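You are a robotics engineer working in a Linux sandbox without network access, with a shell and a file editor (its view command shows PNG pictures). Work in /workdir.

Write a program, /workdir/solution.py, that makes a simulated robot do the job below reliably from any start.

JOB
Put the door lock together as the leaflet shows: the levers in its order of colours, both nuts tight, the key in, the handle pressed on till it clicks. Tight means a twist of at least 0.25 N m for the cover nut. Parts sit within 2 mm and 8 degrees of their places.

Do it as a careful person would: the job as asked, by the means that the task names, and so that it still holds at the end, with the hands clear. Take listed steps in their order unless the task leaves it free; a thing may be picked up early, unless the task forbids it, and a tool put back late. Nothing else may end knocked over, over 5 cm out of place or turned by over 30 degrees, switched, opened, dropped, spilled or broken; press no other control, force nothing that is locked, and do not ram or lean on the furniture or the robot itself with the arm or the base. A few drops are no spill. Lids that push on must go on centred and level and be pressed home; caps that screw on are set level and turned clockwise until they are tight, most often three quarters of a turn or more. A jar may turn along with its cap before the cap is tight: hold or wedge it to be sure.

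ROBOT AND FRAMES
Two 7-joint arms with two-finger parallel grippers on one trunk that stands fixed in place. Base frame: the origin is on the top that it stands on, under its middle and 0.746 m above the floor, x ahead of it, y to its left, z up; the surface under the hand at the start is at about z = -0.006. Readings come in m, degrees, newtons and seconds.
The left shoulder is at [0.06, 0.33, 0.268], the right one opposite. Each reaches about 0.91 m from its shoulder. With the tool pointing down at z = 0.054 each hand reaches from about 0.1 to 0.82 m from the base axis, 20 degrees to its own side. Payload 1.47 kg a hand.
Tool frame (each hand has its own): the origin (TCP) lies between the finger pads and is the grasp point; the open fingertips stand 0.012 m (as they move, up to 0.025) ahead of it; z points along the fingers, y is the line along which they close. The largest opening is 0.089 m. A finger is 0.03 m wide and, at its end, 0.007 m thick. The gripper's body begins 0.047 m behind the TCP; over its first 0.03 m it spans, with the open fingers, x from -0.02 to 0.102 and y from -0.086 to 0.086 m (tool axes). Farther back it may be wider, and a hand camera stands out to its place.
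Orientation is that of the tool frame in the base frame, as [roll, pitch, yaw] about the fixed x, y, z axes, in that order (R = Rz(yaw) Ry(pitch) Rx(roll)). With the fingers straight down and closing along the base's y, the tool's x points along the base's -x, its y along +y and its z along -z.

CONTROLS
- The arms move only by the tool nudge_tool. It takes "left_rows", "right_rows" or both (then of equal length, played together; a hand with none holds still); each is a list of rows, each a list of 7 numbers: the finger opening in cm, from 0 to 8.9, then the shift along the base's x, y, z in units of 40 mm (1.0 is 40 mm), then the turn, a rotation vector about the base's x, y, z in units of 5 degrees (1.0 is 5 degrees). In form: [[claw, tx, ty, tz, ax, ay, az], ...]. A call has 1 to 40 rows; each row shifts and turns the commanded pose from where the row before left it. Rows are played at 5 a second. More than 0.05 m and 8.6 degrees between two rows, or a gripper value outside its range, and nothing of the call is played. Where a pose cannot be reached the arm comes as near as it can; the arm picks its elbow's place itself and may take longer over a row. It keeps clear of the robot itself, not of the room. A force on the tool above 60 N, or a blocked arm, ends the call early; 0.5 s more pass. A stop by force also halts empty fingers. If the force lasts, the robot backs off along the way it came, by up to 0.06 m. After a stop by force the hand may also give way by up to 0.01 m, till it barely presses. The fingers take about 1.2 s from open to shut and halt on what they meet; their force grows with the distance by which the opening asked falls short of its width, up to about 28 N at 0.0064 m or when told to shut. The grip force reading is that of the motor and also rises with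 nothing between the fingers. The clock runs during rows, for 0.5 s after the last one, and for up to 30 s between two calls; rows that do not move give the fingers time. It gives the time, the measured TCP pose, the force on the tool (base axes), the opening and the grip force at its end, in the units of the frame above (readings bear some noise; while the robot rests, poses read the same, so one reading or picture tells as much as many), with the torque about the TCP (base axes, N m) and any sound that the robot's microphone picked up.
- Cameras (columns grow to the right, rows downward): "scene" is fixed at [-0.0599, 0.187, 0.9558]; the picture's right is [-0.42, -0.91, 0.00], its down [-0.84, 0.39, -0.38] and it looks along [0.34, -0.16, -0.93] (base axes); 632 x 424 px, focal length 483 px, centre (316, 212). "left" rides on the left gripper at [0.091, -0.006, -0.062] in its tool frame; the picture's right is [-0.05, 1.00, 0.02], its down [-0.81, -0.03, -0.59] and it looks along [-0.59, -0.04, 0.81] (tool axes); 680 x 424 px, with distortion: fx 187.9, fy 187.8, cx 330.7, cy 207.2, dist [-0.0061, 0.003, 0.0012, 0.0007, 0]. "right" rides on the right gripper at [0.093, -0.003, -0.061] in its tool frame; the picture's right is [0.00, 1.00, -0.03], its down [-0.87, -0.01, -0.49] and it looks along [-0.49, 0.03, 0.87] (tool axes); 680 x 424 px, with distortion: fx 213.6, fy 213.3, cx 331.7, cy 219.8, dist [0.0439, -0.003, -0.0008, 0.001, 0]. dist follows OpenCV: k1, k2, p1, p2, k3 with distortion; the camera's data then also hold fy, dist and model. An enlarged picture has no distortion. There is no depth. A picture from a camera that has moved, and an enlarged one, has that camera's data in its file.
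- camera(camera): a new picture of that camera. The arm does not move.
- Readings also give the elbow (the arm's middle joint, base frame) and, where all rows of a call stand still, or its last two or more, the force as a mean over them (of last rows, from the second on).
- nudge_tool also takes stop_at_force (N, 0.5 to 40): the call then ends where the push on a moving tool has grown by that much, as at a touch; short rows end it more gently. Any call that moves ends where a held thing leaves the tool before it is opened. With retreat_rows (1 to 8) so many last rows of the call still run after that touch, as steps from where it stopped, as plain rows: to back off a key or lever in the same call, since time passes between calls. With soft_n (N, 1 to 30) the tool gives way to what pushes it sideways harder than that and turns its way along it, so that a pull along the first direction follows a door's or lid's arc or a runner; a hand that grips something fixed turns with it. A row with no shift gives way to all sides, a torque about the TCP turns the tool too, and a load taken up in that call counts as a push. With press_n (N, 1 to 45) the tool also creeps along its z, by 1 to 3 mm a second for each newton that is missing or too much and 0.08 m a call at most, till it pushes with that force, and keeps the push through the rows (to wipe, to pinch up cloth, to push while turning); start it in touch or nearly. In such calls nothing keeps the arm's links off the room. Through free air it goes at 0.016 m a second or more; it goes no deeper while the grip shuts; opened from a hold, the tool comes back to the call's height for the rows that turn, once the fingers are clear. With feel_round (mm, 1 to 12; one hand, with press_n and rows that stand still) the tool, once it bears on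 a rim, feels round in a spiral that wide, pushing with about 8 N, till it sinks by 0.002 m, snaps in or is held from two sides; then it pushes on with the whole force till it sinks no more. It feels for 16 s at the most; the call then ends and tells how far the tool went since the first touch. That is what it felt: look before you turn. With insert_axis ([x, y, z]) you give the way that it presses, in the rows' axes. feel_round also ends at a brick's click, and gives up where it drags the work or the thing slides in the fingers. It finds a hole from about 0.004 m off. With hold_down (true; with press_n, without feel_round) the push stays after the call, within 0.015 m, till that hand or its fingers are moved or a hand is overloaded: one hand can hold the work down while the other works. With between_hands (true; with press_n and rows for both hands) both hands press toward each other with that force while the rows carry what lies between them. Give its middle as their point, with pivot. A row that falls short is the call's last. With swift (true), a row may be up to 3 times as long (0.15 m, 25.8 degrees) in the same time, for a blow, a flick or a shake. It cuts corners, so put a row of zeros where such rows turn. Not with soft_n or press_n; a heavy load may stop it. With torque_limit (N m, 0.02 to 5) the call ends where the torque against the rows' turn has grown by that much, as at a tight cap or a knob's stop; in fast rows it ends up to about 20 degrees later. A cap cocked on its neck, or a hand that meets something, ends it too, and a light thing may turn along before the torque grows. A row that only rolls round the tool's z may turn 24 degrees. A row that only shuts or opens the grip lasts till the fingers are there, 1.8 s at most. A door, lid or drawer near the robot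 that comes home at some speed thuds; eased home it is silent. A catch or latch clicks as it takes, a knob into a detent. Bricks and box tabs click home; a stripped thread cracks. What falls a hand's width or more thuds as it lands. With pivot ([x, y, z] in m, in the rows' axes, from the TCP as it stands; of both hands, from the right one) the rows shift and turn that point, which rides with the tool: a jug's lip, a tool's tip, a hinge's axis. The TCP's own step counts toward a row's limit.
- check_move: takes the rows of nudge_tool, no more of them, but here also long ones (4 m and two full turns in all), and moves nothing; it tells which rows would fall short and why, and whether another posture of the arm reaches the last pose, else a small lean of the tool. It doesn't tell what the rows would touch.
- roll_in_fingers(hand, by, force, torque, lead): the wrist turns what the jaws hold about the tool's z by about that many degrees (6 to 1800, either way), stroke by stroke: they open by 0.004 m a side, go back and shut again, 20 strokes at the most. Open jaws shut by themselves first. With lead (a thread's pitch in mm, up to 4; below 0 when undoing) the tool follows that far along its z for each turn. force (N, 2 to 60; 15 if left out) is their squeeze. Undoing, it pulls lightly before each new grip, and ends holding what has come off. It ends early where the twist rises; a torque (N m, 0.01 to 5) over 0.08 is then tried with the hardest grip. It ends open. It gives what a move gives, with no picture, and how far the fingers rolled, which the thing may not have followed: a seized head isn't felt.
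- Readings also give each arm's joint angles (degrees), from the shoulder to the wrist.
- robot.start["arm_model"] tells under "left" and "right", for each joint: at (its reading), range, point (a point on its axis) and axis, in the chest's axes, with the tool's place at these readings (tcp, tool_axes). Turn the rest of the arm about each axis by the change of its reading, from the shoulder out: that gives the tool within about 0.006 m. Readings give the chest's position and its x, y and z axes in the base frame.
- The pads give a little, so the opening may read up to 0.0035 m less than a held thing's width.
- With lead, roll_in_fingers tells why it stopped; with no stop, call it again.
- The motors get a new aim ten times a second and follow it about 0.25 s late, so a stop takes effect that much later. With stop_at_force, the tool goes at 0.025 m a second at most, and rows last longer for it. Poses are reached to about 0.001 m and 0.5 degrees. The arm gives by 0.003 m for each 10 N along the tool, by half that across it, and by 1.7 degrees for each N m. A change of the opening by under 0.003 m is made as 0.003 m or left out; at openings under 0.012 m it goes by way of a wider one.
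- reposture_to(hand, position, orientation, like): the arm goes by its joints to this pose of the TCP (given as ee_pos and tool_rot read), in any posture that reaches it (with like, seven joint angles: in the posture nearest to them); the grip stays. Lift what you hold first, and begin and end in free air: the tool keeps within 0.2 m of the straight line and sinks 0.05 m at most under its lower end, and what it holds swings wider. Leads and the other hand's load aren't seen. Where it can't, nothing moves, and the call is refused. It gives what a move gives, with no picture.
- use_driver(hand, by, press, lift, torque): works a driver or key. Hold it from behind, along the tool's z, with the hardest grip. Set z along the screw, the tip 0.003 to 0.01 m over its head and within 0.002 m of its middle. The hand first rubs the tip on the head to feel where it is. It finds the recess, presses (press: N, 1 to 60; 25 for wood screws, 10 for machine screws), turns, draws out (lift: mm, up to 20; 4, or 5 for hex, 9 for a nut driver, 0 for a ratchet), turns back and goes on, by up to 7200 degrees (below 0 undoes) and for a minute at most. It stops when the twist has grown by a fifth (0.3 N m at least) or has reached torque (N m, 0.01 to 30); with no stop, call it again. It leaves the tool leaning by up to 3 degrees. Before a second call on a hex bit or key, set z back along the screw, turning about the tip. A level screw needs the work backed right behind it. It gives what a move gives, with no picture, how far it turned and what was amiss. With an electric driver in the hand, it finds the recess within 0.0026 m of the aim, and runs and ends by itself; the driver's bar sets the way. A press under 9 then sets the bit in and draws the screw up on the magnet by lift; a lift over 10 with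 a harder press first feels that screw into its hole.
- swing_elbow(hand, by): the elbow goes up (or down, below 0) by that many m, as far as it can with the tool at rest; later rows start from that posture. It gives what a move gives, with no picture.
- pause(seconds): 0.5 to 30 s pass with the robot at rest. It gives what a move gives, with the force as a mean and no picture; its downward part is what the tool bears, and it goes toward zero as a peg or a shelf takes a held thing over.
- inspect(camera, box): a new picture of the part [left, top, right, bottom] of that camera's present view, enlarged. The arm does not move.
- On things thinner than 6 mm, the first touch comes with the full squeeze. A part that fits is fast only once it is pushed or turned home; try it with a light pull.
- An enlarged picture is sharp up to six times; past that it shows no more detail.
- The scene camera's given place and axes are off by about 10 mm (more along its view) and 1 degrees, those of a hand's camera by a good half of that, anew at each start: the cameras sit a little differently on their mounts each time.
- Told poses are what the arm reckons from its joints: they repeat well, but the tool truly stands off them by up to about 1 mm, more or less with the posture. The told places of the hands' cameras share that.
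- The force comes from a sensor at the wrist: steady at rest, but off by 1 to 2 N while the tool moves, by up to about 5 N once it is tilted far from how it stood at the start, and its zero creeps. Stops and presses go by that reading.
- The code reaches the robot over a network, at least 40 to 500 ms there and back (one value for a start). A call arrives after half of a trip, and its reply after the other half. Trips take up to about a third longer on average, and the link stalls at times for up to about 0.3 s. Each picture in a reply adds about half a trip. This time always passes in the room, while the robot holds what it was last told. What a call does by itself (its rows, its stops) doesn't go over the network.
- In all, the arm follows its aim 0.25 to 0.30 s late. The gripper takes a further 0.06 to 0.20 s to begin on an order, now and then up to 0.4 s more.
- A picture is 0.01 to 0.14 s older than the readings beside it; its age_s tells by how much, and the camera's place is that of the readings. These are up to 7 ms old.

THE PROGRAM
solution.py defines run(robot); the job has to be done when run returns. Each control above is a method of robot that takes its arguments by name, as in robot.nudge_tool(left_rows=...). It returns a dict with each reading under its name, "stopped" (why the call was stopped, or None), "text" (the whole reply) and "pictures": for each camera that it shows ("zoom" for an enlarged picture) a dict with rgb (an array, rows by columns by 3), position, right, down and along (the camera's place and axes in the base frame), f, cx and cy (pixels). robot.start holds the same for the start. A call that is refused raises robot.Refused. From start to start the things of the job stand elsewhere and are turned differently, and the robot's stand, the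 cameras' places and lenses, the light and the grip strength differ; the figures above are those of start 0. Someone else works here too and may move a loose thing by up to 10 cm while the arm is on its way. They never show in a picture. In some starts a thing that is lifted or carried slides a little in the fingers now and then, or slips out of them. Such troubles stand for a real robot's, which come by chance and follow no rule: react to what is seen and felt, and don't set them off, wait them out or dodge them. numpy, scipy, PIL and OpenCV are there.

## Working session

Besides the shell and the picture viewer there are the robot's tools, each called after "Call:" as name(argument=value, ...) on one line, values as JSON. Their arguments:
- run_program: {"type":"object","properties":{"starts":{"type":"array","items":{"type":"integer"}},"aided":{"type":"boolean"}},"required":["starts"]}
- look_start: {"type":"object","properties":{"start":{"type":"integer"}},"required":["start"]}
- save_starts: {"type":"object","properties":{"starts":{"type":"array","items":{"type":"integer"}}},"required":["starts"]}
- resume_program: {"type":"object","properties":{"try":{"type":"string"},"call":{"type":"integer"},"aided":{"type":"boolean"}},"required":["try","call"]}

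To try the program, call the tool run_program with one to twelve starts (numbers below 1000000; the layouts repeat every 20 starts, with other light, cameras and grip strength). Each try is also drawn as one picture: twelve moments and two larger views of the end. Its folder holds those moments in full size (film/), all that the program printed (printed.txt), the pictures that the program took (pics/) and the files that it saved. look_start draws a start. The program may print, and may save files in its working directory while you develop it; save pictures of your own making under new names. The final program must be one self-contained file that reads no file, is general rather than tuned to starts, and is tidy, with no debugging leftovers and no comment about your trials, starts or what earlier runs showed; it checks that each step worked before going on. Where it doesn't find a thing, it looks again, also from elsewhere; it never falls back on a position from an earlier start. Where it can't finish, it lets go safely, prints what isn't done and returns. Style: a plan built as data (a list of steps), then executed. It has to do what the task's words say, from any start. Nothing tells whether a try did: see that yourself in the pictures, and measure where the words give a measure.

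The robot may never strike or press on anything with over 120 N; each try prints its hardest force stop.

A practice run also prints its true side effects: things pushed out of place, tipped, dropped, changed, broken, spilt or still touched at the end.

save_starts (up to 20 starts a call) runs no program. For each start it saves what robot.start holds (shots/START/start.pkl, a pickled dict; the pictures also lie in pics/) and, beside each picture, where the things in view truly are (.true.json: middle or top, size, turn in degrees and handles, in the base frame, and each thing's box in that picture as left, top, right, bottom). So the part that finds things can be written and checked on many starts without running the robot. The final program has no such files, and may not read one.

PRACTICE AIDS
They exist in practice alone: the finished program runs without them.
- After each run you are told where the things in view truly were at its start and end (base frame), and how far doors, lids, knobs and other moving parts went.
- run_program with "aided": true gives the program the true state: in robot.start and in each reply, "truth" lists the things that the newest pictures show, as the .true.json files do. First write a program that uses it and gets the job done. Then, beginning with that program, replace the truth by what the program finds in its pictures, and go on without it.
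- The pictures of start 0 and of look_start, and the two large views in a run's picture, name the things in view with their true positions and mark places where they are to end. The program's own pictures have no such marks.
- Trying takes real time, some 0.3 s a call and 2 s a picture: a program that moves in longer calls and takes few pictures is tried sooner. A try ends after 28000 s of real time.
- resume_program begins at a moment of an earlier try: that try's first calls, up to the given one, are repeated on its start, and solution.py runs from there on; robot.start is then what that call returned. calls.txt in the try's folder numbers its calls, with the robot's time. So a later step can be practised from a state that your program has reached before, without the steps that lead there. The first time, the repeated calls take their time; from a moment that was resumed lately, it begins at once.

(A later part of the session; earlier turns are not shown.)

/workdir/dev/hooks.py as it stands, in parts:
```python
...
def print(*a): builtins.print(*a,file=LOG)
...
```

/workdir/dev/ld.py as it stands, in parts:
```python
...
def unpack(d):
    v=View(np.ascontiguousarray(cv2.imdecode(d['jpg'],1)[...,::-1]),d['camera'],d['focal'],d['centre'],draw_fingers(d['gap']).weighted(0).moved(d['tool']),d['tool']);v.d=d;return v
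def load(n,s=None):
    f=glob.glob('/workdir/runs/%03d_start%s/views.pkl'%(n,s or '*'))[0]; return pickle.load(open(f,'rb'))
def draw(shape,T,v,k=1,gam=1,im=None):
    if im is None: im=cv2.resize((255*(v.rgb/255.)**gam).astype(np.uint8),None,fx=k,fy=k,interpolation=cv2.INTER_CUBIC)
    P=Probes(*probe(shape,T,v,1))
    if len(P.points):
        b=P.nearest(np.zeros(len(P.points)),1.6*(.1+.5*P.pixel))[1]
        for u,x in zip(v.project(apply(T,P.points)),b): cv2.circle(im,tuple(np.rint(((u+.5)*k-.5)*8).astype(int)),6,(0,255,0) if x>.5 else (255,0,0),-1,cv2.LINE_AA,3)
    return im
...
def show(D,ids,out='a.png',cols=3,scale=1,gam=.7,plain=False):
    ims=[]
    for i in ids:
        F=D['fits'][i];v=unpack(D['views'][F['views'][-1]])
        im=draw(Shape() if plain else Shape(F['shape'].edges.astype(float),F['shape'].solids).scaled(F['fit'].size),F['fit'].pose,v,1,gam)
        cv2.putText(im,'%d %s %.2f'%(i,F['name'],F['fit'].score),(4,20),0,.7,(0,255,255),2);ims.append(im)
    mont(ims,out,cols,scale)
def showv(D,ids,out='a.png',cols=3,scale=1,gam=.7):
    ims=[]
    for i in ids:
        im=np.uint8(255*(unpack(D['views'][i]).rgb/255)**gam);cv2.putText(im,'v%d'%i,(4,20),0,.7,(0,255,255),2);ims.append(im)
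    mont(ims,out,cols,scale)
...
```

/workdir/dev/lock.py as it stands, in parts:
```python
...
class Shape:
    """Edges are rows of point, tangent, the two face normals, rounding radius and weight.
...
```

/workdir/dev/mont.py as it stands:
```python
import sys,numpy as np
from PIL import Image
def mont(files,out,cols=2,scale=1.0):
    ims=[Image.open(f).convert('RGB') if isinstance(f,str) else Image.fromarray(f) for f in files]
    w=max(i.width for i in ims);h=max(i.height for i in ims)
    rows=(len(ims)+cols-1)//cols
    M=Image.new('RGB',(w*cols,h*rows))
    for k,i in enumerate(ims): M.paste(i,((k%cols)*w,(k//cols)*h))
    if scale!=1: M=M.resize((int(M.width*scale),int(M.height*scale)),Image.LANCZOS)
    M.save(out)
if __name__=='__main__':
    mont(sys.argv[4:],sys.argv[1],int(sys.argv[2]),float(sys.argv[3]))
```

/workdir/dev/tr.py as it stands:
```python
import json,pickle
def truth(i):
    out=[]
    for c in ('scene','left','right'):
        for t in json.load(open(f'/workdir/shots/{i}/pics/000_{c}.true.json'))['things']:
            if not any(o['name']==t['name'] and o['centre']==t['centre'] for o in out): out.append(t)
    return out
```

```bash
cd /workdir; cut -c1-260 runs/044_start88/log.txt | sed -n '/set_in first lever/,$p' | head -75
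```

```text
== set_in first lever call 216 cpu 69
   choose right [ 42.   0.   0.   0.   0. 180.] lean 0 at [ 187. -127.   12.   -0.    0.  -80.]
   #217 t322 l repos [ 398.7 -185.   336.6] g39.7 F [ 0.3 -0.1 -0.7] [-44.  40. -37.  48.  34. 102. -74.] cl46  
   #218 t325 l repos [297.4 349.6 594.1] g39.7 F [ 0.4  0.2 -1. ] [  4. -20.   0.  70.  -0. 130.  -1.] cl128  
   #219 t329 r repos [ 193.  -168.2  126.4] g0.0 F [ 0.3 -0.3  0. ] [102. -77. -53. 169. -52.  83.  -7.] cl69  
      fit50 v98 first lever: 0.89 seen 217 [-0.84 -1.39  0.06  0.   -0.07  0.24] 0.0s 
   #221 t331 r nudge [ 193.4 -168.4  126.6] g36.9 F [ 0.5 -0.2  0.2]  
   #222 t334 r nudge [ 192.5 -168.6   54.8] g36.9 F [0.3 0.1 0.1] {'stop_at_force': 6} 
      fit51 v99 first lever: 0.87 seen 204 [-0.06 -0.03  0.24  0.02  0.08  0.06] 0.0s 
   #224 t336 r pause [ 192.6 -168.5   55. ] g36.9 F [ 0.2 -0.2 -0.2] {'seconds': 0.6} 
   #225 t337 r nudge [ 192.1 -168.8   43. ] g36.9 F [ 0.2 -0.4  0.1] {'stop_at_force': 5} 
   #226 t341 r nudge [ 193.  -168.5   36.4] g36.9 F [ 0.4 -0.4  0.1] {'stop_at_force': 3} stopped in row 14 (right hand) TOUCH
   #227 t342 r nudge [ 192.9 -168.3   36.8] g24.5 F [ 0.1 -0.4  2.8]  
   #228 t344 r nudge [ 192.6 -168.5   81.3] g24.5 F [ 0.7 -0.2 -0.3]  
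   #229 t345 r pause [ 192.4 -168.6   81. ] g24.5 F [ 0.5 -0.1 -0.4] {'seconds': 0.6} 
   #230 t347 r nudge [ 192.2 -168.1  121.9] g0.0 F [ 0.4 -0.4 -0.2]  stopped in row 4 (right hand): the held thing left the tool; the commanded pose is now the measured one
PRINT Setback: the right hand did not get there: stopped in row 4 (right hand): the held thing left the tool; the commanded pose is now the measured one.
   #231 t348 r nudge [ 192.3 -168.1  121.8] g30.7 F [ 0.3 -0.3 -0.3]  
   #232 t352 r repos [ 219.9 -331.5  577.9] g30.7 F [ 0.2 -0.3  0.1] [-38. -35.  20.  80.  -1. 135.   2.] cl128  
   #233 t354 l repos [350.3 255.  537.3] g39.7 F [ 0.3  0.1 -0.8] [-13. -26.  -2.  90.   2. 109.  -5.] cl128  
   #234 t357 l repos [ 172.8 -101.   205.7] g39.7 F [ 0.3 -0.1 -0.9] [-69. -18.  -8. 149.   8.  23. -20.] cl60  
   #235 t358 l nudge [ 172.9 -100.8  205.9] g88.7 F [ 0.5  0.1 -0.7]  
   cand first lever 0.92(186,-126,12 y-78 t0) 0.84(186,-126,6 y-78 t0) 0.80(186,-126,18 y-78 t0) 0.57(186,-128,-2 y-77 t0) 0.53(187,-128,28 y-79 t0) 3s
   #240 t364 l repos [ 175.2 -100.7  141.3] g88.7 F [ 0.2  0.  -0.9] [-63.  -8. -12. 153.  16.  10. -27.] cl59  
   #241 t364 l nudge [ 188.6 -126.6  155.7] g88.7 F [ 0.2  0.1 -0.9]  
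   #243 t366 l nudge [ 144.3 -100.6  134.6] g88.7 F [ 0.  -0.1 -0.5]  
   #245 t368 l nudge [193.6 -75.6 133.5] g88.7 F [ 0.4  0.2 -0.9]  
      fit52 v106 first lever: 0.91 seen 646 [-0.22 -0.03 -1.02 -0.02 -0.   -0.04] 0.0s CONFIRM
      fit53 v106 first lever: 0.91 seen 650 [-0.   -0.01 -0.02 -0.56  0.   -0.  ] 0.0s CONFIRM
   LOOSE first lever [-152.02   -3.34    8.47   -0.32   -0.02    3.09]
   choose right [ 42.   0.   0.   0.   0. 180.] lean 0 at [ 187. -126.   12.   -0.    0.  -79.]
   #247 t370 l repos [204.6 -48.5 197.8] g88.7 F [ 0.2  0.2 -1. ] [-64. -26.  -7. 157.  12.  23. -20.] cl90  
   #248 t373 l repos [296.9 351.2 593.9] g88.7 F [ 0.5 -0.1 -1.2] [  5. -20.  -0.  70.   0. 130.   0.] cl128  
   #249 t376 r repos [ 195.2 -167.4  126.2] g30.7 F [ 0.5  0.2 -0.4] [ 80. -58. -34. 172. -32.  65. -26.] cl70  
      fit54 v107 first lever: 0.89 seen 216 [ 0.13 -1.18  0.43  0.01 -0.12  0.15] 0.0s 
   #251 t378 r nudge [ 194.2 -167.2  126.5] g36.9 F [0.3 0.2 0. ]  
   #252 t381 r nudge [ 193.5 -167.7   55.1] g36.9 F [ 0.5 -0.5 -0.2] {'stop_at_force': 6} 
      fit55 v108 first lever: 0.87 seen 204 [0.17 0.13 0.37 0.01 0.09 0.09] 0.0s 
   #254 t383 r pause [ 193.4 -167.7   55. ] g36.9 F [ 0.2 -0.3  0. ] {'seconds': 0.6} 
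   #255 t384 r nudge [ 193.9 -167.6   42.9] g36.9 F [ 0.3 -0.3 -0.4] {'stop_at_force': 5} 
   #256 t388 r nudge [ 193.7 -167.8   36.2] g36.9 F [ 0.4 -0.4  0.1] {'stop_at_force': 3} stopped in row 14 (right hand) TOUCH
   #257 t389 r nudge [ 193.7 -167.5   36.8] g24.5 F [-0.1 -0.1  2.8]  
   #258 t391 r nudge [ 193.7 -167.9   81.6] g24.5 F [ 0.2 -0.1 -0.4]  
   #259 t392 r pause [ 193.6 -168.    81.2] g24.5 F [ 0.7 -0.2 -0.5] {'seconds': 0.6} 
   #260 t394 r nudge [ 193.7 -168.2  122.5] g24.5 F [ 0.4 -0.1  0. ]  
      fit56 v109 first lever: 0.79 seen 185 [-0.11 -0.21 -0.12 -0.03  0.48  0.33] 0.0s 
      held [ 0.12  0.1   0.98  0.03 -0.48  0.33] to seat [-152.08   -4.68   95.44   -0.29    0.37    3.52]
   #262 t396 r repos [ 217.8 -317.5  126.1] g24.5 F [ 0.4 -0.1 -0.5] [  55. -101.  -50.  176.  -51.  103.  -46.] cl27  
      fit57 v110 first lever: 0.79 seen 185 [ 0.04  0.01 -0.05 -0.07 -0.06 -0.07] 0.0s 
      held [ 0.08  0.11  0.94  0.1  -0.42  0.26] to seat [-0.25  0.05 99.87 -0.03  0.25  0.15]
      fit58 v111 case: 0.64 seen 1660 [ 0.57 -0.76  0.04 -0.04 -0.03  0.05] 0.1s 
   #265 t398 r nudge [ 219.5 -318.6   73.3] g24.5 F [ 0.4 -0.1 -0.5]  right hand out of reach, approached as far as the arm can: row 3 (row 3: joint 2, 4 at its end (1 is at the shoulder); short by 0.012 m and 0.0 degrees)
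      fit59 v112 first lever: 0.80 seen 186 [-0.01 -0.02 -0.02 -0.02  0.14 -0.06] 0.0s 
      held [ 0.09  0.16  0.88  0.12 -0.57  0.2 ] to seat [ 0.13  1.79 45.96 -0.23  0.02  0.1 ]
      fit60 v113 case: 0.66 seen 1469 [-0.08  0.29 -0.01 -0.03 -0.03  0.02] 0.1s 
   #268 t399 r nudge [ 220.3 -317.9   70.6] g24.5 F [ 0.5  0.1 -0.3]  right hand out of reach, approached as far as the arm can: row 1 (row 1: joint 2, 4 at its end (1 is at the shoulder); short by 0.022 m and 0.0 degrees)
PRINT Setback: the right hand did not get there: out of reach.
   #269 t401 r nudge [ 219.8 -317.9  122.1] g24.5 F [ 0.4 -0.5 -0.5]  
   #270 t402 r repos [ 217.8 -319.2  126.9] g24.5 F [ 0.6 -0.3 -0.4] [  55. -101.  -50.  176.  -51.  104.  -46.] cl26  
      fit61 v114 first lever: 0.79 seen 185 [ 0.04  0.02 -0.02 -0.06 -0.14 -0.02] 0.0s 
      held [ 0.05  0.15  0.9   0.17 -0.43  0.18] to seat [ 0.74  0.14 99.87 -0.22  0.21 -0.07]
      fit62 v115 case: 0.64 seen 1663 [-0.01 -0.14  0.04 -0.03 -0.01 -0.03] 0.1s 
   #273 t404 r nudge [ 219.1 -318.4   73.2] g24.5 F [ 0.8  0.  -0.5]  right hand out of reach, approached as far as the arm can: row 3 (row 3: joint 2, 4 at its end (1 is at the shoulder); short by 0.012 m and 0.0 degrees)
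      fit63 v116 first lever: 0.79 seen 186 [-0.03 -0.02  0.01 -0.02  0.15 -0.  ] 0.0s 
      held [ 0.08  0.17  0.86  0.19 -0.58  0.18] to seat [ 0.5   1.56 45.67 -0.33  0.25  0.03]
      fit64 v117 case: 0.65 seen 1470 [ 0.12 -0.1  -0.13 -0.02 -0.02  0.02] 0.1s 
   #276 t405 r nudge [ 220.2 -318.    70.7] g24.5 F [ 0.1 -0.2 -0.4]  right hand out of reach, approached as far as the arm can: row 1 (row 1: joint 2, 4 at its end (1 is at the shoulder); short by 0.022 m and 1.0 degrees)
PRINT Setback: the right hand did not get there: out of reach.
   #277 t407 r nudge [ 219.8 -317.8  121.6] g24.5 F [ 0.2 -0.5 -0.6]  
   #278 t408 r repos [ 217.2 -318.4  126.4] g24.5 F [ 0.4 -0.3 -0.6] [  55. -101.  -50.  176.  -51.  104.  -46.] cl26  
      fit65 v118 first lever: 0.80 seen 186 [ 0.05  0.01 -0.01 -0.04 -0.15 -0.04] 0.0s 
      held [ 0.03  0.18  0.89  0.23 -0.43  0.14] to seat [-0.16 -0.42 99.58 -0.26  0.19 -0.09]
      fit66 v119 case: 0.63 seen 1657 [-0.12 -0.07  0.14 -0.02 -0.01 -0.01] 0.1s 
   #281 t410 r nudge [ 219.1 -318.5   73.2] g24.5 F [ 0.6 -0.4 -0.6]  right hand out of reach, approached as far as the arm can: row 3 (row 3: joint 2, 4 at its end (1 is at the shoulder); short by 0.012 m and 0.0 degrees)
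      fit67 v120 first lever: 0.78 seen 186 [-0.04  0.    0.02 -0.01  0.16  0.06] 0.0s 
```

```bash
cd /workdir && cut -c1-260 runs/044_start80/log.txt | sed -n '/set_in spacer/,$p' | head -22; grep cand runs/044_start95/log.txt | cut -c1-200 | sed -n '14,26p'
```

```text
== set_in spacer call 278 cpu 54
   choose right [0. 0. 1. 0. 0. 0.] lean 13 at [154. 321.  -6.   0.   0.  -0.]
   #279 t558 r repos [159.7 320.6 126.8] g29.1 F [-0.5 -0.5  0.6] [65. 48. 20. 67. -2. 70. 79.] cl17  
      fit83 v105 spacer: 0.82 seen 161 [-0.01 -0.98  0.05 -0.01 -0.04 -0.01] 0.0s 
   #281 t560 r nudge [160.2 320.3 127.3] g26.2 F [-0.1 -0.3  0.7]  
   #282 t562 r nudge [160.1 320.6 123.9] g26.2 F [-0.1 -0.5  0.8] {'stop_at_force': 6} right hand out of reach, approached as far as the arm can: row 2 (row 2: the arm would meet the other arm; short by 0.005 m and 0.0 degrees)
PRINT Setback: the right hand did not get there: out of reach.
   choose right [0. 0. 1. 0. 0. 0.] lean 13 at [154. 320.  -6.  -0.  -0. -15.]
   #283 t567 r repos [160.3 318.  127.7] g26.2 F [-0.4 -0.4  0.5] [ 49.  50.  44.  74. -21.  65. 104.] cl15  
      fit84 v106 spacer: 0.81 seen 161 [-0.11 -0.37  0.01  0.   -0.04 -0.  ] 0.0s 
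   #285 t570 r nudge [160.1 318.  123.9] g26.2 F [-0.1 -0.1  0.8] {'stop_at_force': 6} right hand out of reach, approached as far as the arm can: row 2 (row 2: the arm would meet the other arm; short by 0.005 m and 0.0 degrees)
PRINT Setback: the right hand did not get there: out of reach.
   choose right [0. 0. 1. 0. 0. 0.] lean 13 at [154. 319.  -6.  -0.  -0.  15.]
   #286 t575 r repos [203.2 308.2 198.2] g26.2 F [-0.2 -0.2  0.2] [ 50.  46.  42.  65. -20.  77. 104.] cl32  
   #287 REFUSED the robot refused reposture_to: it found no way there; nothing moved
   #288 t577 r repos [186.6 305.  152.1] g26.2 F [-0.1 -0.1  0.9] [61. 48. 24. 63. -6. 78. 87.] cl31  
   #289 t579 r repos [174.1 308.7 128. ] g26.2 F [-0.1 -0.2  1. ] [71. 49.  8. 61.  6. 78. 72.] cl29  
   #290 REFUSED the robot refused reposture_to: it found no way there; nothing moved
   #291 t581 r nudge [162.2 318.9 127.5] g26.2 F [-0.5 -0.5  0.4]  
      fit85 v107 spacer: 0.81 seen 161 [ 0.3   0.29  0.03 -0.   -0.03  0.01] 0.0s 
   #293 t583 r nudge [162.2 318.8 127.4] g26.2 F [-0.5 -0.2  0.6] {'stop_at_force': 6} right hand out of reach, approached as far as the arm can: row 1 (row 1: the arm would meet the other arm; short by 0.005 m and 0.0 degrees)
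PRINT Setback: the right hand did not get there: out of reach.
   cand stand 0.62(413,-230,-6 y-97 t0) 0.47(413,-227,-6 y-97 t0) 0.40(412,-237,-6 y-97 t0) 0.40(414,-221,-6 y-97 t0) 0.38(409,-229,-7 y-97 t0) 1s
   cand handle 0.59(439,-301,13 y-97 t0) 0.32(439,-301,13 y-109 t0) 1s
   cand spring 0.37(410,-276,18 y-95 t0) 0.36(408,-284,18 y-102 t0) 0.36(410,-280,19 y-94 t0) 0.34(407,-278,18 y-108 t0) 0.31(409,-273,19 y-95 t0) 1s
   cand spring 0.33(409,-273,19 y-92 t0) 0.30(411,-282,18 y-103 t0) 1s
   cand spring  3s
   cand spring 0.38(391,-279,5 y171 t0) 0.37(391,-280,21 y172 t0) 0.37(392,-283,29 y172 t0) 0.36(391,-278,-2 y171 t0) 0.35(391,-282,13 y173 t0) 3s
   cand spring 0.33(131,-337,-2 y0 t0) 0.32(283,-91,21 y172 t0) 0.32(280,-94,29 y172 t0) 0.31(286,-90,13 y173 t0) 2s
   cand spring  3s
   cand spring 0.34(427,145,-2 y-1 t0) 0.33(428,135,-2 y0 t0) 0.33(428,136,5 y-1 t0) 0.33(431,132,29 y1 t0) 0.32(316,-62,29 y173 t0) 3s
   cand spring 0.37(218,140,21 y-2 t0) 0.36(222,144,5 y-1 t0) 0.36(224,149,-2 y-4 t0) 0.34(223,143,-2 y0 t0) 0.32(218,142,29 y7 t0) 3s
   cand spring 0.33(399,500,-2 y89 t0) 0.32(413,500,-2 y84 t0) 0.32(413,482,21 y82 t0) 0.31(405,482,29 y85 t0) 0.31(412,488,5 y82 t0) 2s
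   cand key 0.61(395,-213,-4 y-97 t0) 0.46(399,-213,-3 y-97 t0) 0s
   cand spindle 0.64(404,-161,-3 y-108 t0) 0s
```

```bash
cd /workdir && cut -c1-200 runs/044_start95/log.txt | sed -n '/set_in spring/,$p' | grep -v repos | head -42; grep -E "gauge|case:" runs/044_start95/log.txt | head -9 | cut -c1-120; cat dev/ld.py
```

```text
== set_in spring call 301 cpu 122
   LOOSE spring [583.82 -36.89   9.87  -0.01  -0.17   3.97]
   choose left [ 0.  0. -3.  0.  0. 90.] lean 0 at [409. 488.  15.   0.   0. -95.]
      fit63 v140 spring: 0.49 seen 342 [-1.69 -1.08 -0.    0.   -0.05 -1.47] 1.6s 
   #304 t509 l nudge [409.3 487.9 119.5] g37.9 F [ 0.  -0.2  0.1]  
   #305 t512 l nudge [407.7 488.7  59.7] g37.9 F [0.  0.  0.1] {'stop_at_force': 6} 
      fit64 v141 spring: 0.40 seen 340 [ 1.55  1.11 -0.   -0.   -0.   -0.64] 1.6s 
PRINT Setback: the spring is not where it should be.
   #307 t516 l nudge [407.4 489.  117. ] g37.9 F [ 0.1 -0.1 -0.5]  
   #309 t521 l nudge [388.9 525.6 191.7] g88.8 F [-0.1  0.  -0.2]  
   cand spring  2s
   cand spring 0.32(406,483,29 y83 t0) 0.32(401,501,-2 y85 t0) 0.32(414,491,13 y84 t0) 0.32(413,495,5 y84 t0) 0.32(413,499,-2 y84 t0) 2s
   #320 t535 l nudge [400.9 497.  144.2] g88.8 F [-0.3  0.1 -0.3]  
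   #322 t537 l nudge [356.9 515.4 116.5] g88.8 F [-0.1 -0.2 -0.4]  
   #324 t539 l nudge [403.2 546.  118.7] g88.8 F [ 0.1  0.4 -0.4]  
      fit65 v152 spring: 0.40 seen 1034 [ 3.22 -1.95 -1.45  0.01 -0.06 -0.9 ] 1.1s CONFIRM
      fit66 v152 spring: 0.51 seen 1036 [  1.63   3.61 -13.9   -1.64  -1.34   2.08] 1.2s CONFIRM
   LOOSE spring [583.49 -32.87   8.09  -1.63  -1.5    3.73]
   choose left [ 0.  0. -3.  0.  0. 90.] lean 0 at [405. 488.  14.   2.  -0. -95.]
      fit67 v153 spring: 0.42 seen 341 [-1.39  0.33 -0.04  0.04 -0.07 -1.68] 1.5s 
   #329 t550 l nudge [404.6 488.5 119.8] g37.9 F [-0.2  0.  -0.5]  
   #330 t553 l nudge [403.9 489.6  58.1] g37.9 F [0.1 0.2 0. ] {'stop_at_force': 6} 
      fit68 v154 spring: 0.44 seen 341 [ 2.54  1.61  0.01 -0.01  0.07  0.29] 1.6s 
   #332 t557 l pause [403.9 489.6  58.2] g37.9 F [ 0.1  0.2 -0.1] {'seconds': 0.6} 
   #333 t558 l nudge [406.2 487.3  46.5] g37.9 F [-0.3  0.2  0.1] {'stop_at_force': 5} 
   #334 t560 l nudge [406.1 487.1  35.7] g37.9 F [-0.1  0.1 -0.1] {'stop_at_force': 5} 
   #335 t562 l nudge [406.1 487.1  35.9] g29.5 F [-0.3  0.1  0. ]  
   #336 t564 l nudge [406.6 487.1  81.5] g29.5 F [-0.2  0.  -0.3]  
   #337 t565 l pause [406.1 487.2  81.1] g29.5 F [ 0.1  0.  -0.6] {'seconds': 0.6} 
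   #338 t567 l nudge [405.8 487.1 119.6] g29.5 F [-0.2  0.1 -0.2]  
      fit69 v155 spring: 0.43 seen 319 [ 2.16  0.57 -0.06 -0.04  0.02 -0.01] 1.6s 
      held [ 0.57  0.    0.09  0.02  0.04 -0.01] to seat [-582.69   34.67   92.09    1.21    1.63    2.2 ]
      fit70 v156 spring: 0.44 seen 324 [ 2.09  0.75 -0.08 -0.05  0.03 -0.08] 1.5s 
      held [ 1.31  0.    0.01  0.04  0.09 -0.1 ] to seat [ 0.12  1.04 91.05 -0.42 -0.26 -0.05]
      fit71 v157 case: 0.56 seen 1379 [ 0.72  0.58  0.08  0.02 -0.02 -0.02] 0.1s 
   #344 t577 l nudge [285.1 -83.9  57.7] g29.5 F [-0.2  0.1 -0.2]  
      fit72 v158 spring: 0.44 seen 330 [ 2.01  0.72 -0.17 -0.06  0.03 -0.09] 1.6s 
      held [ 2.03  0.   -0.16  0.08  0.15 -0.19] to seat [-0.58  0.16 29.03 -0.47 -0.18 -0.13]
      fit73 v159 case: 0.52 seen 1166 [-0.24 -0.27  0.15  0.03  0.01  0.05] 0.1s 
   #347 t581 l nudge [283.6 -84.2  45.9] g29.5 F [-0.3 -0.2 -0.1]  
   #348 t582 l pause [283.8 -83.9  46. ] g29.5 F [-0.2 -0.1 -0.1] {'seconds': 0.6} 
   #349 t584 l nudge [283.9 -84.   46. ] g29.5 F [-0.2  0.2 -0.1] {'stop_at_force': 4.0} stopped in row 3 (left hand) TOUCH
      fit0 v16 gauge: 0.65 seen 1451 [-0.34  0.51 -7.83  0.08 -0.08  0.07] 0.0s 
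      fit1 v16 gauge: 0.69 seen 1459 [-0.04  0.   -0.01  0.01 -0.04  0.  ] 0.0s 
      fit2 v17 gauge: 0.68 seen 1457 [ 0.11 -0.17  0.25  0.01  0.    0.03] 0.0s 
      fit3 v17 gauge: 0.68 seen 1458 [ 0.   -0.    0.    0.01  0.   -0.  ] 0.0s 
      fit4 v18 gauge: 0.68 seen 1464 [-0.1  -0.03  0.48  0.01 -0.02  0.  ] 0.0s 
      fit5 v18 gauge: 0.68 seen 1464 [-0.  0.  0.  0. -0.  0.] 0.0s 
      fit6 v19 gauge: 0.68 seen 1450 [-0.09 -0.27  0.22  0.01  0.02 -0.  ] 0.0s 
      fit7 v19 gauge: 0.68 seen 1450 [ 0.  0.  0.  0.  0. -0.] 0.0s 
      fit42 v114 case: 0.68 seen 1198 [ 0.1   0.07  0.06  0.03 -0.02 -0.02] 0.1s 
from lock import *
import pickle,glob,time
from mont import mont
np.set_printoptions(precision=2,suppress=True,linewidth=170)
def unpack(d):
    v=View(np.ascontiguousarray(cv2.imdecode(d['jpg'],1)[...,::-1]),d['camera'],d['focal'],d['centre'],draw_fingers(d['gap']).weighted(0).moved(d['tool']),d['tool']);v.d=d;return v
def load(n,s=None):
    f=glob.glob('/workdir/runs/%03d_start%s/views.pkl'%(n,s or '*'))[0]; return pickle.load(open(f,'rb'))
def draw(shape,T,v,k=1,gam=1,im=None):
    if im is None: im=cv2.resize((255*(v.rgb/255.)**gam).astype(np.uint8),None,fx=k,fy=k,interpolation=cv2.INTER_CUBIC)
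    P=Probes(*probe(shape,T,v,1))
    if len(P.points):
        b=P.nearest(np.zeros(len(P.points)),1.6*(.1+.5*P.pixel))[1]
        for u,x in zip(v.project(apply(T,P.points)),b): cv2.circle(im,tuple(np.rint(((u+.5)*k-.5)*8).astype(int)),6,(0,255,0) if x>.5 else (255,0,0),-1,cv2.LINE_AA,3)
    return im
from tr import truth
def survey(s):
    f=sorted(glob.glob('/workdir/runs/00[679]_start%d/views.pkl'%s))[-1];D=pickle.load(open(f,'rb'))
    V=[unpack(d) for d in D['views']];T=truth(s%20)
    for d in D['views']:
        for t in d['truth'] or []:
            if not any(o['name']==t['name'] for o in T): T.append(t)
    TT={}
    for d in D['views'][::-1]+[D]:
        for t in d['truth'] or []:
            n=t['name']
            if n in TT and n=='cover nut' and norm(np.subtract(TT[n]['centre'],t['centre']))>.01: n+=' 2'
            TT.setdefault(n,t)
    return V,TT
def rectv(v,F,xr,yr,k=3,gam=.7):
    xs=np.arange(xr[0],xr[1],1/k);ys=np.arange(yr[1],yr[0],-1/k)
    P=np.stack([*np.meshgrid(xs,ys),np.zeros((len(ys),len(xs)))],-1)
    return np.uint8(255*(cv2.remap(v.rgb,v.project(apply(F,P)).astype(np.float32),None,cv2.INTER_CUBIC)/255)**gam)
def tpose(t,z=None): return pose(t['centre'][0]*1000,t['centre'][1]*1000,t['foot_top_z'][0]*1000 if z is None else z,t['yaw'])
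def show(D,ids,out='a.png',cols=3,scale=1,gam=.7,plain=False):
    ims=[]
    for i in ids:
        F=D['fits'][i];v=unpack(D['views'][F['views'][-1]])
        im=draw(Shape() if plain else Shape(F['shape'].edges.astype(float),F['shape'].solids).scaled(F['fit'].size),F['fit'].pose,v,1,gam)
        cv2.putText(im,'%d %s %.2f'%(i,F['name'],F['fit'].score),(4,20),0,.7,(0,255,255),2);ims.append(im)
    mont(ims,out,cols,scale)
def showv(D,ids,out='a.png',cols=3,scale=1,gam=.7):
    ims=[]
    for i in ids:
        im=np.uint8(255*(unpack(D['views'][i]).rgb/255)**gam);cv2.putText(im,'v%d'%i,(4,20),0,.7,(0,255,255),2);ims.append(im)
    mont(ims,out,cols,scale)
def ck(run,tag): return pickle.loads(pickle.load(open(glob.glob('/workdir/runs/%s*/ck.pkl'%run)[0],'rb'))[tag])
def showm(L,out='a.png',cols=3,scale=.75,gam=.7):
    """L: (run,start,view) -> best fit in that view"""
    ims=[];cache={}
    for r,s,n in L:
        if (r,s) not in cache: cache.clear();cache[r,s]=load(r,s)
        D=cache[r,s];v=unpack(D['views'][n]);Fs=[F for F in D['fits'] if F['views'][-1]==n]
        F=max(Fs,key=lambda F:F['fit'].score) if Fs else None
        im=draw(Shape(F['shape'].edges.astype(float),F['shape'].solids).scaled(F['fit'].size),F['fit'].pose,v,1,gam) if F else np.uint8(255*(v.rgb/255)**gam)
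        cv2.putText(im,'%d:%d %s'%(s,n,'%s %.2f'%(F['name'],F['fit'].score) if F else ''),(4,20),0,.7,(0,255,255),2);ims.append(im)
    mont(ims,out,cols,scale)
```

```bash
cd /workdir/dev && export OMP_NUM_THREADS=1 && python -c "
from ld import *
D=load(44,95);show(D,[8,9,68],'b.png',3,.7);showv(D,[26,27,34,35,36,154],'m0.png',3,.7)
cv2.imwrite('a.png',np.vstack([cv2.imread('m0.png'),cv2.imread('b.png')]))"; cat ../src/40_vision.py ../src/45_search.py
```

```text
# ---------------------------------------------------------------- measuring in pictures

@dataclass
class View:
    """An undistorted picture, its camera, the shapes that may hide things in it, and the pose of its hand."""
    rgb: np.ndarray
    camera: np.ndarray
    focal: float
    centre: np.ndarray
    screens: Shape
    tool: np.ndarray

    def __post_init__(self):
        self.tone = cv2.GaussianBlur(np.log(self.rgb.astype(np.float32) + 40), (0, 0), 0.7)
        self.station = tuple(np.rint(self.camera[:3, 3] / 10))

    def project(self, points):
        c = apply(inv(self.camera), points)
        return c[..., :2] / np.maximum(c[..., 2:], 1.0) * self.focal + self.centre

    def contains(self, uv, border=3):
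        return np.all((uv > border) & (uv < np.array(self.rgb.shape[1::-1]) - 1 - border), axis=-1)

    def merit(self, points):
        """How well each point shows: best from straight above, zero where hidden."""
        uv, eye = self.project(points), self.camera[:3, 3]
        merit = unit(eye - points)[:, 2] * self.contains(uv, 8)
        merit[merit > 0] *= ~self.screens.hides(points[merit > 0], eye)
        return merit

    def colours(self, points):
        """The colours of those points that show."""
        uv = self.project(points)
        uv = np.rint(uv[self.contains(uv) & ~self.screens.hides(points, self.camera[:3, 3])]).astype(int)
        return self.rgb[uv[:, 1], uv[:, 0]].astype(float)


@dataclass
class Probes:
    """Lines across a shape's edges, with the offsets and strengths of the picture's edges along each."""
    points: np.ndarray
    normals: np.ndarray
    weights: np.ndarray
    pixel: np.ndarray
    offsets: np.ndarray
    strengths: np.ndarray

    def nearest(self, shift, spread):
        """The most likely offset for each probe when it has moved by `shift`, and the belief in it."""
        belief = self.strengths * np.exp(-0.5 * ((self.offsets - shift[:, None]) / spread[:, None]) ** 2)
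        best = np.arange(len(belief)), belief.argmax(1)
        return self.offsets[best], belief[best]


def probe(shape, T, view, reach, limit=900):
    """Finds the picture's edges within `reach` of those of the shape at pose T."""
    eye = apply(inv(T), view.camera[:3, 3])
    edges = shape.edges[view.contains(view.project(apply(T, shape.edges[:, :3])), -60)]
    stride = len(edges) // (2 * limit) + 1
    p, t, w = Shape(edges[::stride], shape.solids).outline(eye)
    world = apply(T, p)
    keep = view.contains(view.project(world), 5) & ~view.screens.hides(world, view.camera[:3, 3], 1.0)
    p, t, w = p[keep], t[keep], w[keep] * stride
    if not len(p):
        return p, p, w, w, np.zeros((0, 5)), np.zeros((0, 5))
    m = unit(np.cross(t, eye - p))
    uv, ahead, aside = (view.project(apply(T, p + d)) for d in (0, 0.1 * t, 0.1 * m))
    along = unit(ahead - uv)
    across = along[:, ::-1] * (1, -1)
    rate = ((aside - uv) * across).sum(1) * 10
    across, pixel = across * np.sign(rate)[:, None], 1 / np.abs(rate)
    n = int(np.clip(reach / np.median(pixel), 3, 60)) + 3
    steps = np.arange(-n, n + 1)
    grid = uv[:, None] + steps[:, None] * across[:, None]
    strips = [cv2.remap(view.tone, (grid + k * along[:, None]).astype(np.float32), None, cv2.INTER_LINEAR,
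                        borderMode=cv2.BORDER_REPLICATE) for k in (-2, 0, 2)]
    mean = sum(strips) / 3
    slope = norm(mean[:, 2:] - mean[:, :-2]) / 2
    skew = norm(strips[2] - strips[0])[:, 2:-2] / 4
    left, mid, right = slope[:, :-2], slope[:, 1:-1], slope[:, 2:]
    peak = (mid > left) & (mid >= right)
    strength = peak * mid ** 2 / (mid ** 2 + 0.016 ** 2 + (2.5 * skew) ** 2) * (0.85 + 0.15 * np.tanh(mid / 0.1))
    offset = steps[2:-2] + peak * 0.5 * (left - right) / np.minimum(left - 2 * mid + right, -1e-9)
    best = np.arange(len(p))[:, None], np.argsort(-strength, axis=1)[:, :5]
    return p, m, w, pixel, offset[best] * pixel[:, None], strength[best]


def probe_all(shape, T, views, reach):
    return Probes(*map(np.concatenate, zip(*(probe(shape, T, view, reach) for view in views))))


@dataclass
class Fit:
    """A measured pose, the share of the shape's edges that the pictures bear out, and how much of it shows."""
    pose: np.ndarray
    score: float = 0.0
    seen: float = 0.0
    size: float = 1.0


def best_start(probes, J, reach, slack):
    """The shift and turn, on a coarse grid, that brings most probes onto an edge."""
    pick = slice(None, None, len(J) // 250 + 1)
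    w, J = probes.weights[pick], J[pick] * slack
    gain, axes = np.linalg.eigh(J.T @ (J * w[:, None]) / w.sum())
    gain, axes = np.sqrt(np.maximum(gain[-3:], 1e-9)), axes[:, -3:]
    step = max(reach / 9, 0.2)
    spans = [np.arange(-n, n + 1) * step / g for g in gain for n in [int(min(0.7 * reach, 2.5 * g) / step)]]
    grid = np.stack(np.meshgrid(*spans), -1).reshape(-1, 3) @ axes.T
    bins = np.arange(-60, 61) * step / 3
    table = (probes.strengths[pick, :, None] * np.exp(-0.5 * ((probes.offsets[pick, :, None] - bins) / step) ** 2))
    index = np.clip(np.rint(grid @ J.T * 3 / step).astype(int) + 60, 0, 120)
    score = table.max(1)[np.arange(len(J)), index] @ w / w.sum() - 0.004 * norm(grid) ** 2
    return grid[score.argmax()] * slack, step


def fit(shape, guess, views, slack, reach=3.0, stretch=1e-6):
    """Lays a shape's edges onto the pictures' edges.

    `slack` tells how far the guess may be off along and about the shape's axes, `stretch` how far its size.
    """
    slack = np.r_[slack, stretch]
    total = np.zeros(7)
    for stage, span in enumerate((reach, max(reach / 3, 1.0), 0.8)):
        probes = probe_all(shape.scaled(1 + total[6]), guess @ twist(total), views, span)
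        if len(probes.points) < 12:
            return Fit(guess)
        p, m = probes.points, probes.normals
        J = np.c_[m, np.radians(np.cross(p, m)), (p * m).sum(1)]
        x, coarse = best_start(probes, J, reach, slack) if stage == 0 else (np.zeros(7), span / 3)
        fine = 0.1 + 0.5 * probes.pixel
        for blur in np.geomspace(1.5 * coarse, 0.03, 8):
            offset, belief = probes.nearest(J @ x, fine + blur)
            w = belief * probes.weights / (fine + blur) ** 2 / 8
            x = np.linalg.solve(J.T @ (J * w[:, None]) + np.diag(slack ** -2), J.T @ (w * offset) - total / slack ** 2)
        total += x
    belief = probes.nearest(J @ x, 1.6 * fine)[1]
    return Fit(guess @ twist(total), belief @ probes.weights / probes.weights.sum(), probes.weights.sum(), 1 + total[6])


def match(shape, guess, views, slack, spread, frame=None, reach=4.0, sure=0.72):
    """Fits a shape; unless that fit is sure, also from guesses that lie off by `spread`, which have to fit better.

    Slack and spread go by the axes of `frame`, or else by the base's axes through the shape's middle.
    """
    def merit(found):
        off = twist_of(inv(frame) @ found.pose) / slack
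        return found.score - 0.015 * np.log1p(off @ off)

    frame = pose(*apply(guess, shape.middle)) if frame is None else frame
    shape = shape.moved(inv(frame) @ guess)
    best = fit(shape, frame, views, slack, reach)
    if best.score < sure:
        starts = itertools.product(*({-off, 0, off} for off in spread))
        other = max((fit(shape, frame @ twist(start), views, slack, reach) for start in starts), key=merit)
        for _ in range(2):
            other = fit(shape, other.pose, views, slack, reach)
            best = other if merit(other) > merit(best) + 0.03 else best
    return replace(best, pose=best.pose @ inv(frame) @ guess)
# ---------------------------------------------------------------- searching pictures for a shape

class Chart:
    """Pictures redrawn as seen from straight above, at any height, to search for things that lie level."""
    DIRECTIONS = 12

    def __init__(self, views, low, high, cell=1.25):
        self.views, self.low, self.cell, self.pitch = views, np.array(low[:2], float), cell, 2.4 * cell
        self.cells = ((np.array(high[:2]) - self.low) / self.cell).astype(int)
        self.layers = {}

    def picture(self, z):
        """The plane at height z, two pixels a cell, each from the view that sees it best, and that view's number."""
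        size, step = tuple(2 * self.cells), self.cell / 2
        x, y = (np.linspace(a, a + n * self.cell, n // 4) for a, n in zip(self.low, self.cells))
        points = np.stack([*np.meshgrid(x, y), np.full((len(y), len(x)), z)], -1).reshape(-1, 3)
        merit = np.array([view.merit(points) for view in self.views])
        source = np.where(merit.max(0) > 0, merit.argmax(0), 255).astype(np.uint8).reshape(len(y), -1)
        source = cv2.resize(source, size, interpolation=cv2.INTER_NEAREST)
        plane = np.array([[step, 0, self.low[0] - step / 2], [0, step, self.low[1] - step / 2], [0, 0, z], [0, 0, 1]])
        tone = np.zeros((*source.shape, 3), np.float32)
        for k, view in enumerate(self.views):
            lens = np.array([[view.focal, 0, view.centre[0], 0], [0, view.focal, view.centre[1], 0], [0, 0, 1, 0]])
            blur = max(0.5 * step * view.focal / abs(view.camera[2, 3] - z), 0.1)
            warped = cv2.warpPerspective(cv2.GaussianBlur(view.tone, (0, 0), blur), lens @ inv(view.camera) @ plane,
                                         size, flags=cv2.INTER_LINEAR | cv2.WARP_INVERSE_MAP,
                                         borderMode=cv2.BORDER_REPLICATE)
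            cv2.copyTo(warped, np.uint8(source == k), tone)
        return tone, source

    def layer(self, level):
        """For each direction, how surely an edge that runs that way lies at each cell."""
        if level not in self.layers:
            tone, source = self.picture(level * self.pitch)
            gx, gy = (cv2.Sobel(tone, -1, k, 1 - k, scale=1 / 8) for k in (1, 0))
            c, s = (cv2.blur(v @ np.ones(3, np.float32), (3, 3)) for v in (gy * gy - gx * gx, -2 * gx * gy))
            power = np.hypot(c, s) + 1e-12
            strength = power / (power + 0.016 ** 2 + 0.15 * cv2.dilate(power, np.ones((5, 5))))
            strength[cv2.morphologyEx(source, cv2.MORPH_GRADIENT, np.ones((5, 5))) > 0] = 0
            maps = []
            for a in np.arange(self.DIRECTIONS, dtype=np.float32) * np.float32(2 * np.pi / self.DIRECTIONS):
                aligned = np.clip(2.5 * (c * np.cos(a) + s * np.sin(a)) / power - 1.4, 0, 1)
                fine = cv2.dilate(np.uint8(255 * strength * aligned), np.ones((3, 3)))
                maps.append(cv2.resize(fine, tuple(self.cells), interpolation=cv2.INTER_AREA))
            self.layers[level] = np.uint8(np.clip(maps - 0.5 * np.mean(maps, axis=0, dtype=np.float32), 0, 255))
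        return self.layers[level]

    def search(self, shape, z, yaws, count, allowed=None):
        """The likeliest poses of a shape at height z, within a range of yaws, whose middle is at an allowed place."""
        span = yaws[1] - yaws[0]
        p, t, w = shape.outline(np.array([0.0, 0.0, 1e5]))
        pick = np.searchsorted(np.cumsum(w), (np.arange(90) + 0.5) * w.sum() / 90)
        middle = np.r_[(p.min(0) + p.max(0))[:2] / 2, 0]
        p, t = p[pick] - middle, t[pick]
        reach = int(norm(p[:, :2]).max() / self.cell) + 2
        levels = np.rint((p[:, 2] + z) / self.pitch).astype(int)
        layers = {k: np.pad(self.layer(k), ((0, 0), (reach, reach), (reach, reach))) for k in set(levels)}
        nx, ny = self.cells
        best, best_yaw = np.zeros((ny, nx), np.uint16), np.zeros((ny, nx), np.float32)
        for yaw in np.linspace(*yaws, int(np.radians(span) * reach / 1.6) + 1, endpoint=False):
            shifts = np.rint(apply(pose(yaw=yaw), p)[:, :2] / self.cell).astype(int) + reach
            ways = np.rint((np.degrees(np.arctan2(t[:, 1], t[:, 0])) + yaw) * self.DIRECTIONS / 180).astype(int)
            score = np.zeros_like(best)
            for (i, j), level, way in zip(shifts, levels, ways % self.DIRECTIONS):
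                score += layers[level][way, j:j + ny, i:i + nx]
            best_yaw[score > best] = yaw
            np.maximum(best, score, out=best)
        if allowed:
            spots = self.low + self.cell * np.mgrid[:nx:4, :ny:4].T
            best *= cv2.resize(np.uint8(allowed(np.insert(spots, 2, z, axis=-1))), (nx, ny))
        found = []
        for _ in range(count):
            j, i = np.unravel_index(best.argmax(), best.shape)
            spot = pose(*(self.low + self.cell * np.array([i, j])), z, best_yaw[j, i])
            found += [spot @ pose(yaw=flip) @ pose(*-middle) for flip in (0, 180) if flip < span or not flip]
            cv2.circle(best, (int(i), int(j)), 7, 0, -1)
        return found

    def candidates(self, shape, z, yaws=(0, 360), count=6, allowed=None, height_slack=0.7, stretch=1e-6):
        """Searches for a shape, and rates each find by the pictures from the two places that see it best."""
        stations = [list(group) for _, group in itertools.groupby(self.views, lambda view: view.station)]
        slack, found = (2, 2, height_slack, 0.1, 0.1, 4), []
        for guess in self.search(shape, z, yaws, count, allowed):
            points = apply(guess, shape.sample(30))
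            merit = np.array([np.max([view.merit(points) for view in views], axis=0).mean() for views in stations])
            best = np.argsort(-merit)[:2]
            fits = [fit(shape, guess, stations[k], slack, 2.4 * self.cell, stretch) for k in best]
            found.append(replace(fits[0], score=np.average([f.score for f in fits], weights=merit[best] ** 3 + 1e-9)))
        return sorted(found, key=lambda f: -f.score)
```

View /workdir/dev/a.png

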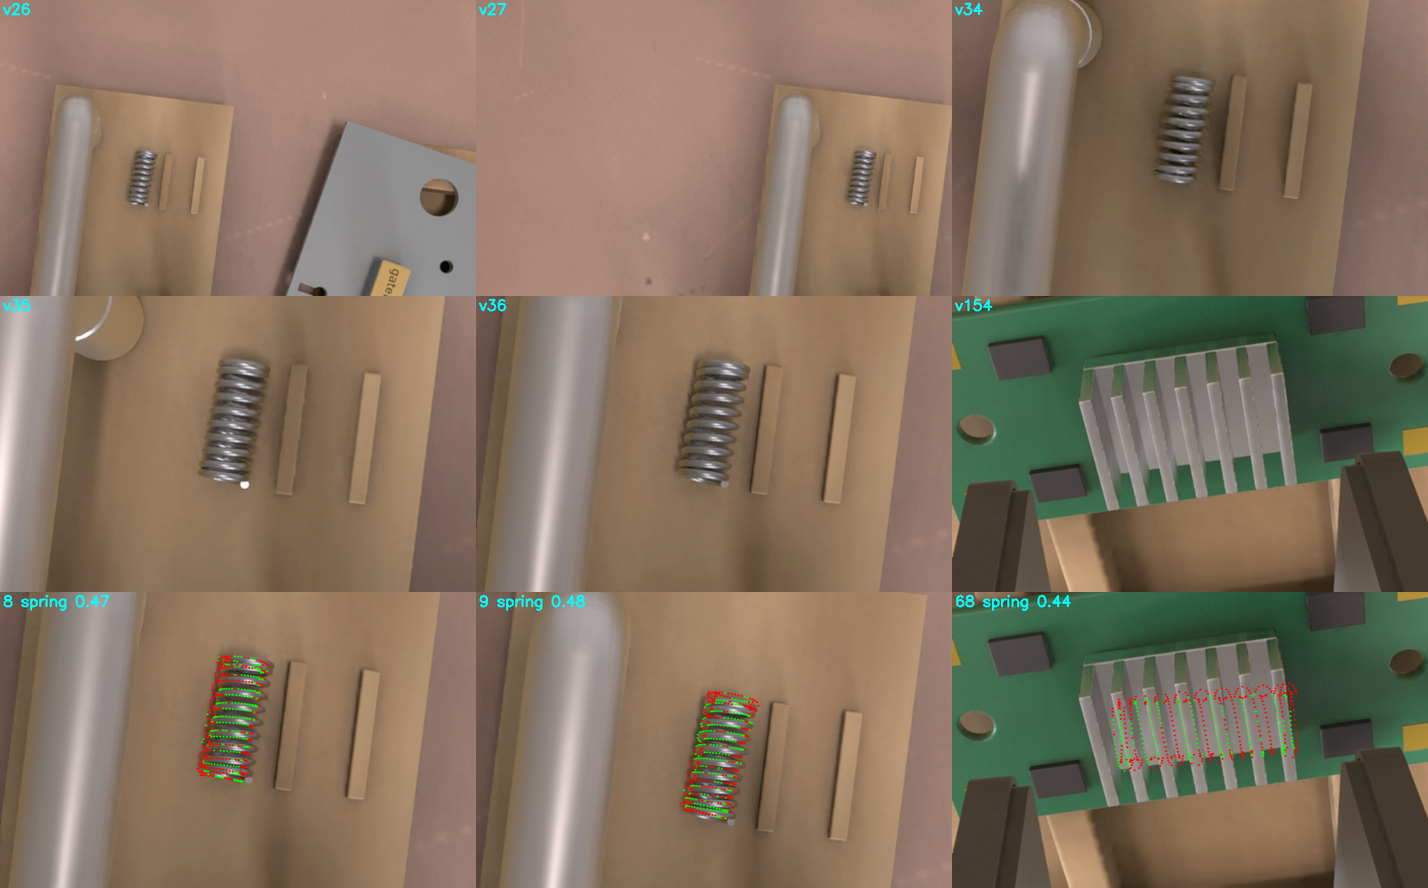

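```bash
cd /workdir/dev && export OMP_NUM_THREADS=1 && cat > t17.py <<'E'
from ld import *
import re
out=[]
for f in sorted(glob.glob('/workdir/runs/0[34]*/views.pkl')):
    D=pickle.load(open(f,'rb'));Fs=[F for F in D['fits'] if F['name']=='spring']
    if not Fs: continue
    tag=f.split('/')[-2]
    if 'start95' in tag: Fs=[D['fits'][i] for i in (8,9,36,63,68,69)]
    for F in Fs[:6 if '95' in tag else 3]:
        out.append((tag,[D['views'][n] for n in F['views']],F))
pickle.dump(out,open('springs.pkl','wb'))
for t,V,F in out: print(t,len(V),'%.2f'%F['fit'].score,end='; ')
E
python t17.py; grep -n "def tube" -A14 ../src/30_shapes.py; grep -n "def outline" -A22 ../src/30_shapes.py
```

```text
031_start44 1 0.48; 031_start44 1 0.43; 031_start44 1 0.43; 031_start45 1 0.50; 031_start45 1 0.59; 031_start45 1 0.60; 031_start46 1 0.59; 031_start46 1 0.63; 031_start46 1 0.67; 031_start47 1 0.58; 031_start47 1 0.64; 031_start47 1 0.68; 031_start60 1 0.53; 031_start60 1 0.61; 031_start60 1 0.50; 033_start45 1 0.50; 033_start45 1 0.61; 033_start45 1 0.60; 033_start48 1 0.52; 033_start48 1 0.63; 033_start48 1 0.69; 037_start61 2 0.19; 037_start61 2 0.20; 037_start61 2 0.19; 037_start62 1 0.59; 037_start62 1 0.61; 037_start62 1 0.65; 037_start68 1 0.46; 037_start68 1 0.50; 037_start68 1 0.63; 038_start61 1 0.55; 038_start61 1 0.59; 038_start61 1 0.61; 044_start78 1 0.50; 044_start78 1 0.48; 044_start78 1 0.64; 044_start80 1 0.55; 044_start80 1 0.48; 044_start80 1 0.66; 044_start88 1 0.50; 044_start88 1 0.54; 044_start88 1 0.61; 044_start95 3 0.47; 044_start95 3 0.48; 044_start95 3 0.52; 044_start95 1 0.49; 044_start95 1 0.44; 044_start95 1 0.43; 102:def tube(path, radius):
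103-    """The two flanks of a bent bar."""
104-    tangent = unit(np.gradient(path, axis=0))
105-    return edge_rows(path, tangent, 0, 0, radius) + edge_rows(path, -tangent, 0, 0, radius)
106-
107-
108-def disc(radius, x=0.0, y=0.0, n=20):
109-    a = np.linspace(0, 2 * np.pi, n, endpoint=False)
110-    return np.c_[x + radius * np.cos(a), y + radius * np.sin(a)]
111-
112-
113-def rectangle(x0, x1, y0, y1):
114-    return [(x0, y0), (x1, y0), (x1, y1), (x0, y1)]
115-
116-
67:    def outline(self, eye):
68-        """Points, tangents and weights of the edges that show from the eye."""
69-        e = self.edges
70-        p, t, a, b, r = e[:, :3], e[:, 3:6], e[:, 6:9], e[:, 9:12], e[:, 12]
71-        view = unit(eye - p)
72-        faces = ((a * view).sum(1) > 0).astype(int) + ((b * view).sum(1) > 0)
73-        faces[(faces == 2) & (r > 5)] = 0
74-        faces[norm(a) == 0] = 1
75-        out = unit(np.cross(t, view))
76-        out[(out * (a + b)).sum(1) < 0] *= -1
77-        p = p + r[:, None] * np.where(faces[:, None] == 2, unit(a + b), out)
78-        weight = e[:, 13] * np.where((faces == 2) & (r > 0.2), 0.35, 1) * norm(np.cross(t, view))
79-        keep = np.flatnonzero(faces)
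80-        keep = keep[~self.hides(p[keep], eye, 0.5 + 2.5 * np.minimum(r[keep], 1))]
81-        return p[keep], t[keep], weight[keep]
82-
83-
84-def edge_rows(points, tangent, a, b, radius=0.0, weight=1.0):
85-    columns = [np.broadcast_to(c, np.shape(points)) for c in (points, tangent, a, b)]
86-    return Shape(np.c_[np.hstack(columns), np.tile([radius, weight], (len(points), 1))])
87-
88-
89-def line(start, end, a, b, radius=0.0, spacing=EDGE_SPACING):
```

```bash
cd /workdir/dev && export OMP_NUM_THREADS=1 && cat > t18.py <<'E'
from ld import *
S=pickle.load(open('springs.pkl','rb'));ims=[]
for i in (1,2,4,13,14,28,34,37,38):
    t,V,F=S[i];v=unpack(V[-1]);T=F['fit'].pose
    im=draw(Shape(F['shape'].edges.astype(float),F['shape'].solids),T,v,1,.7)
    cv2.putText(im,'%d %s %.2f'%(i,t,F['fit'].score),(4,20),0,.7,(0,255,255),2);ims.append(im)
mont(ims,'a.png',3,.8)
E
python t18.py
```

```text
(no output)
```

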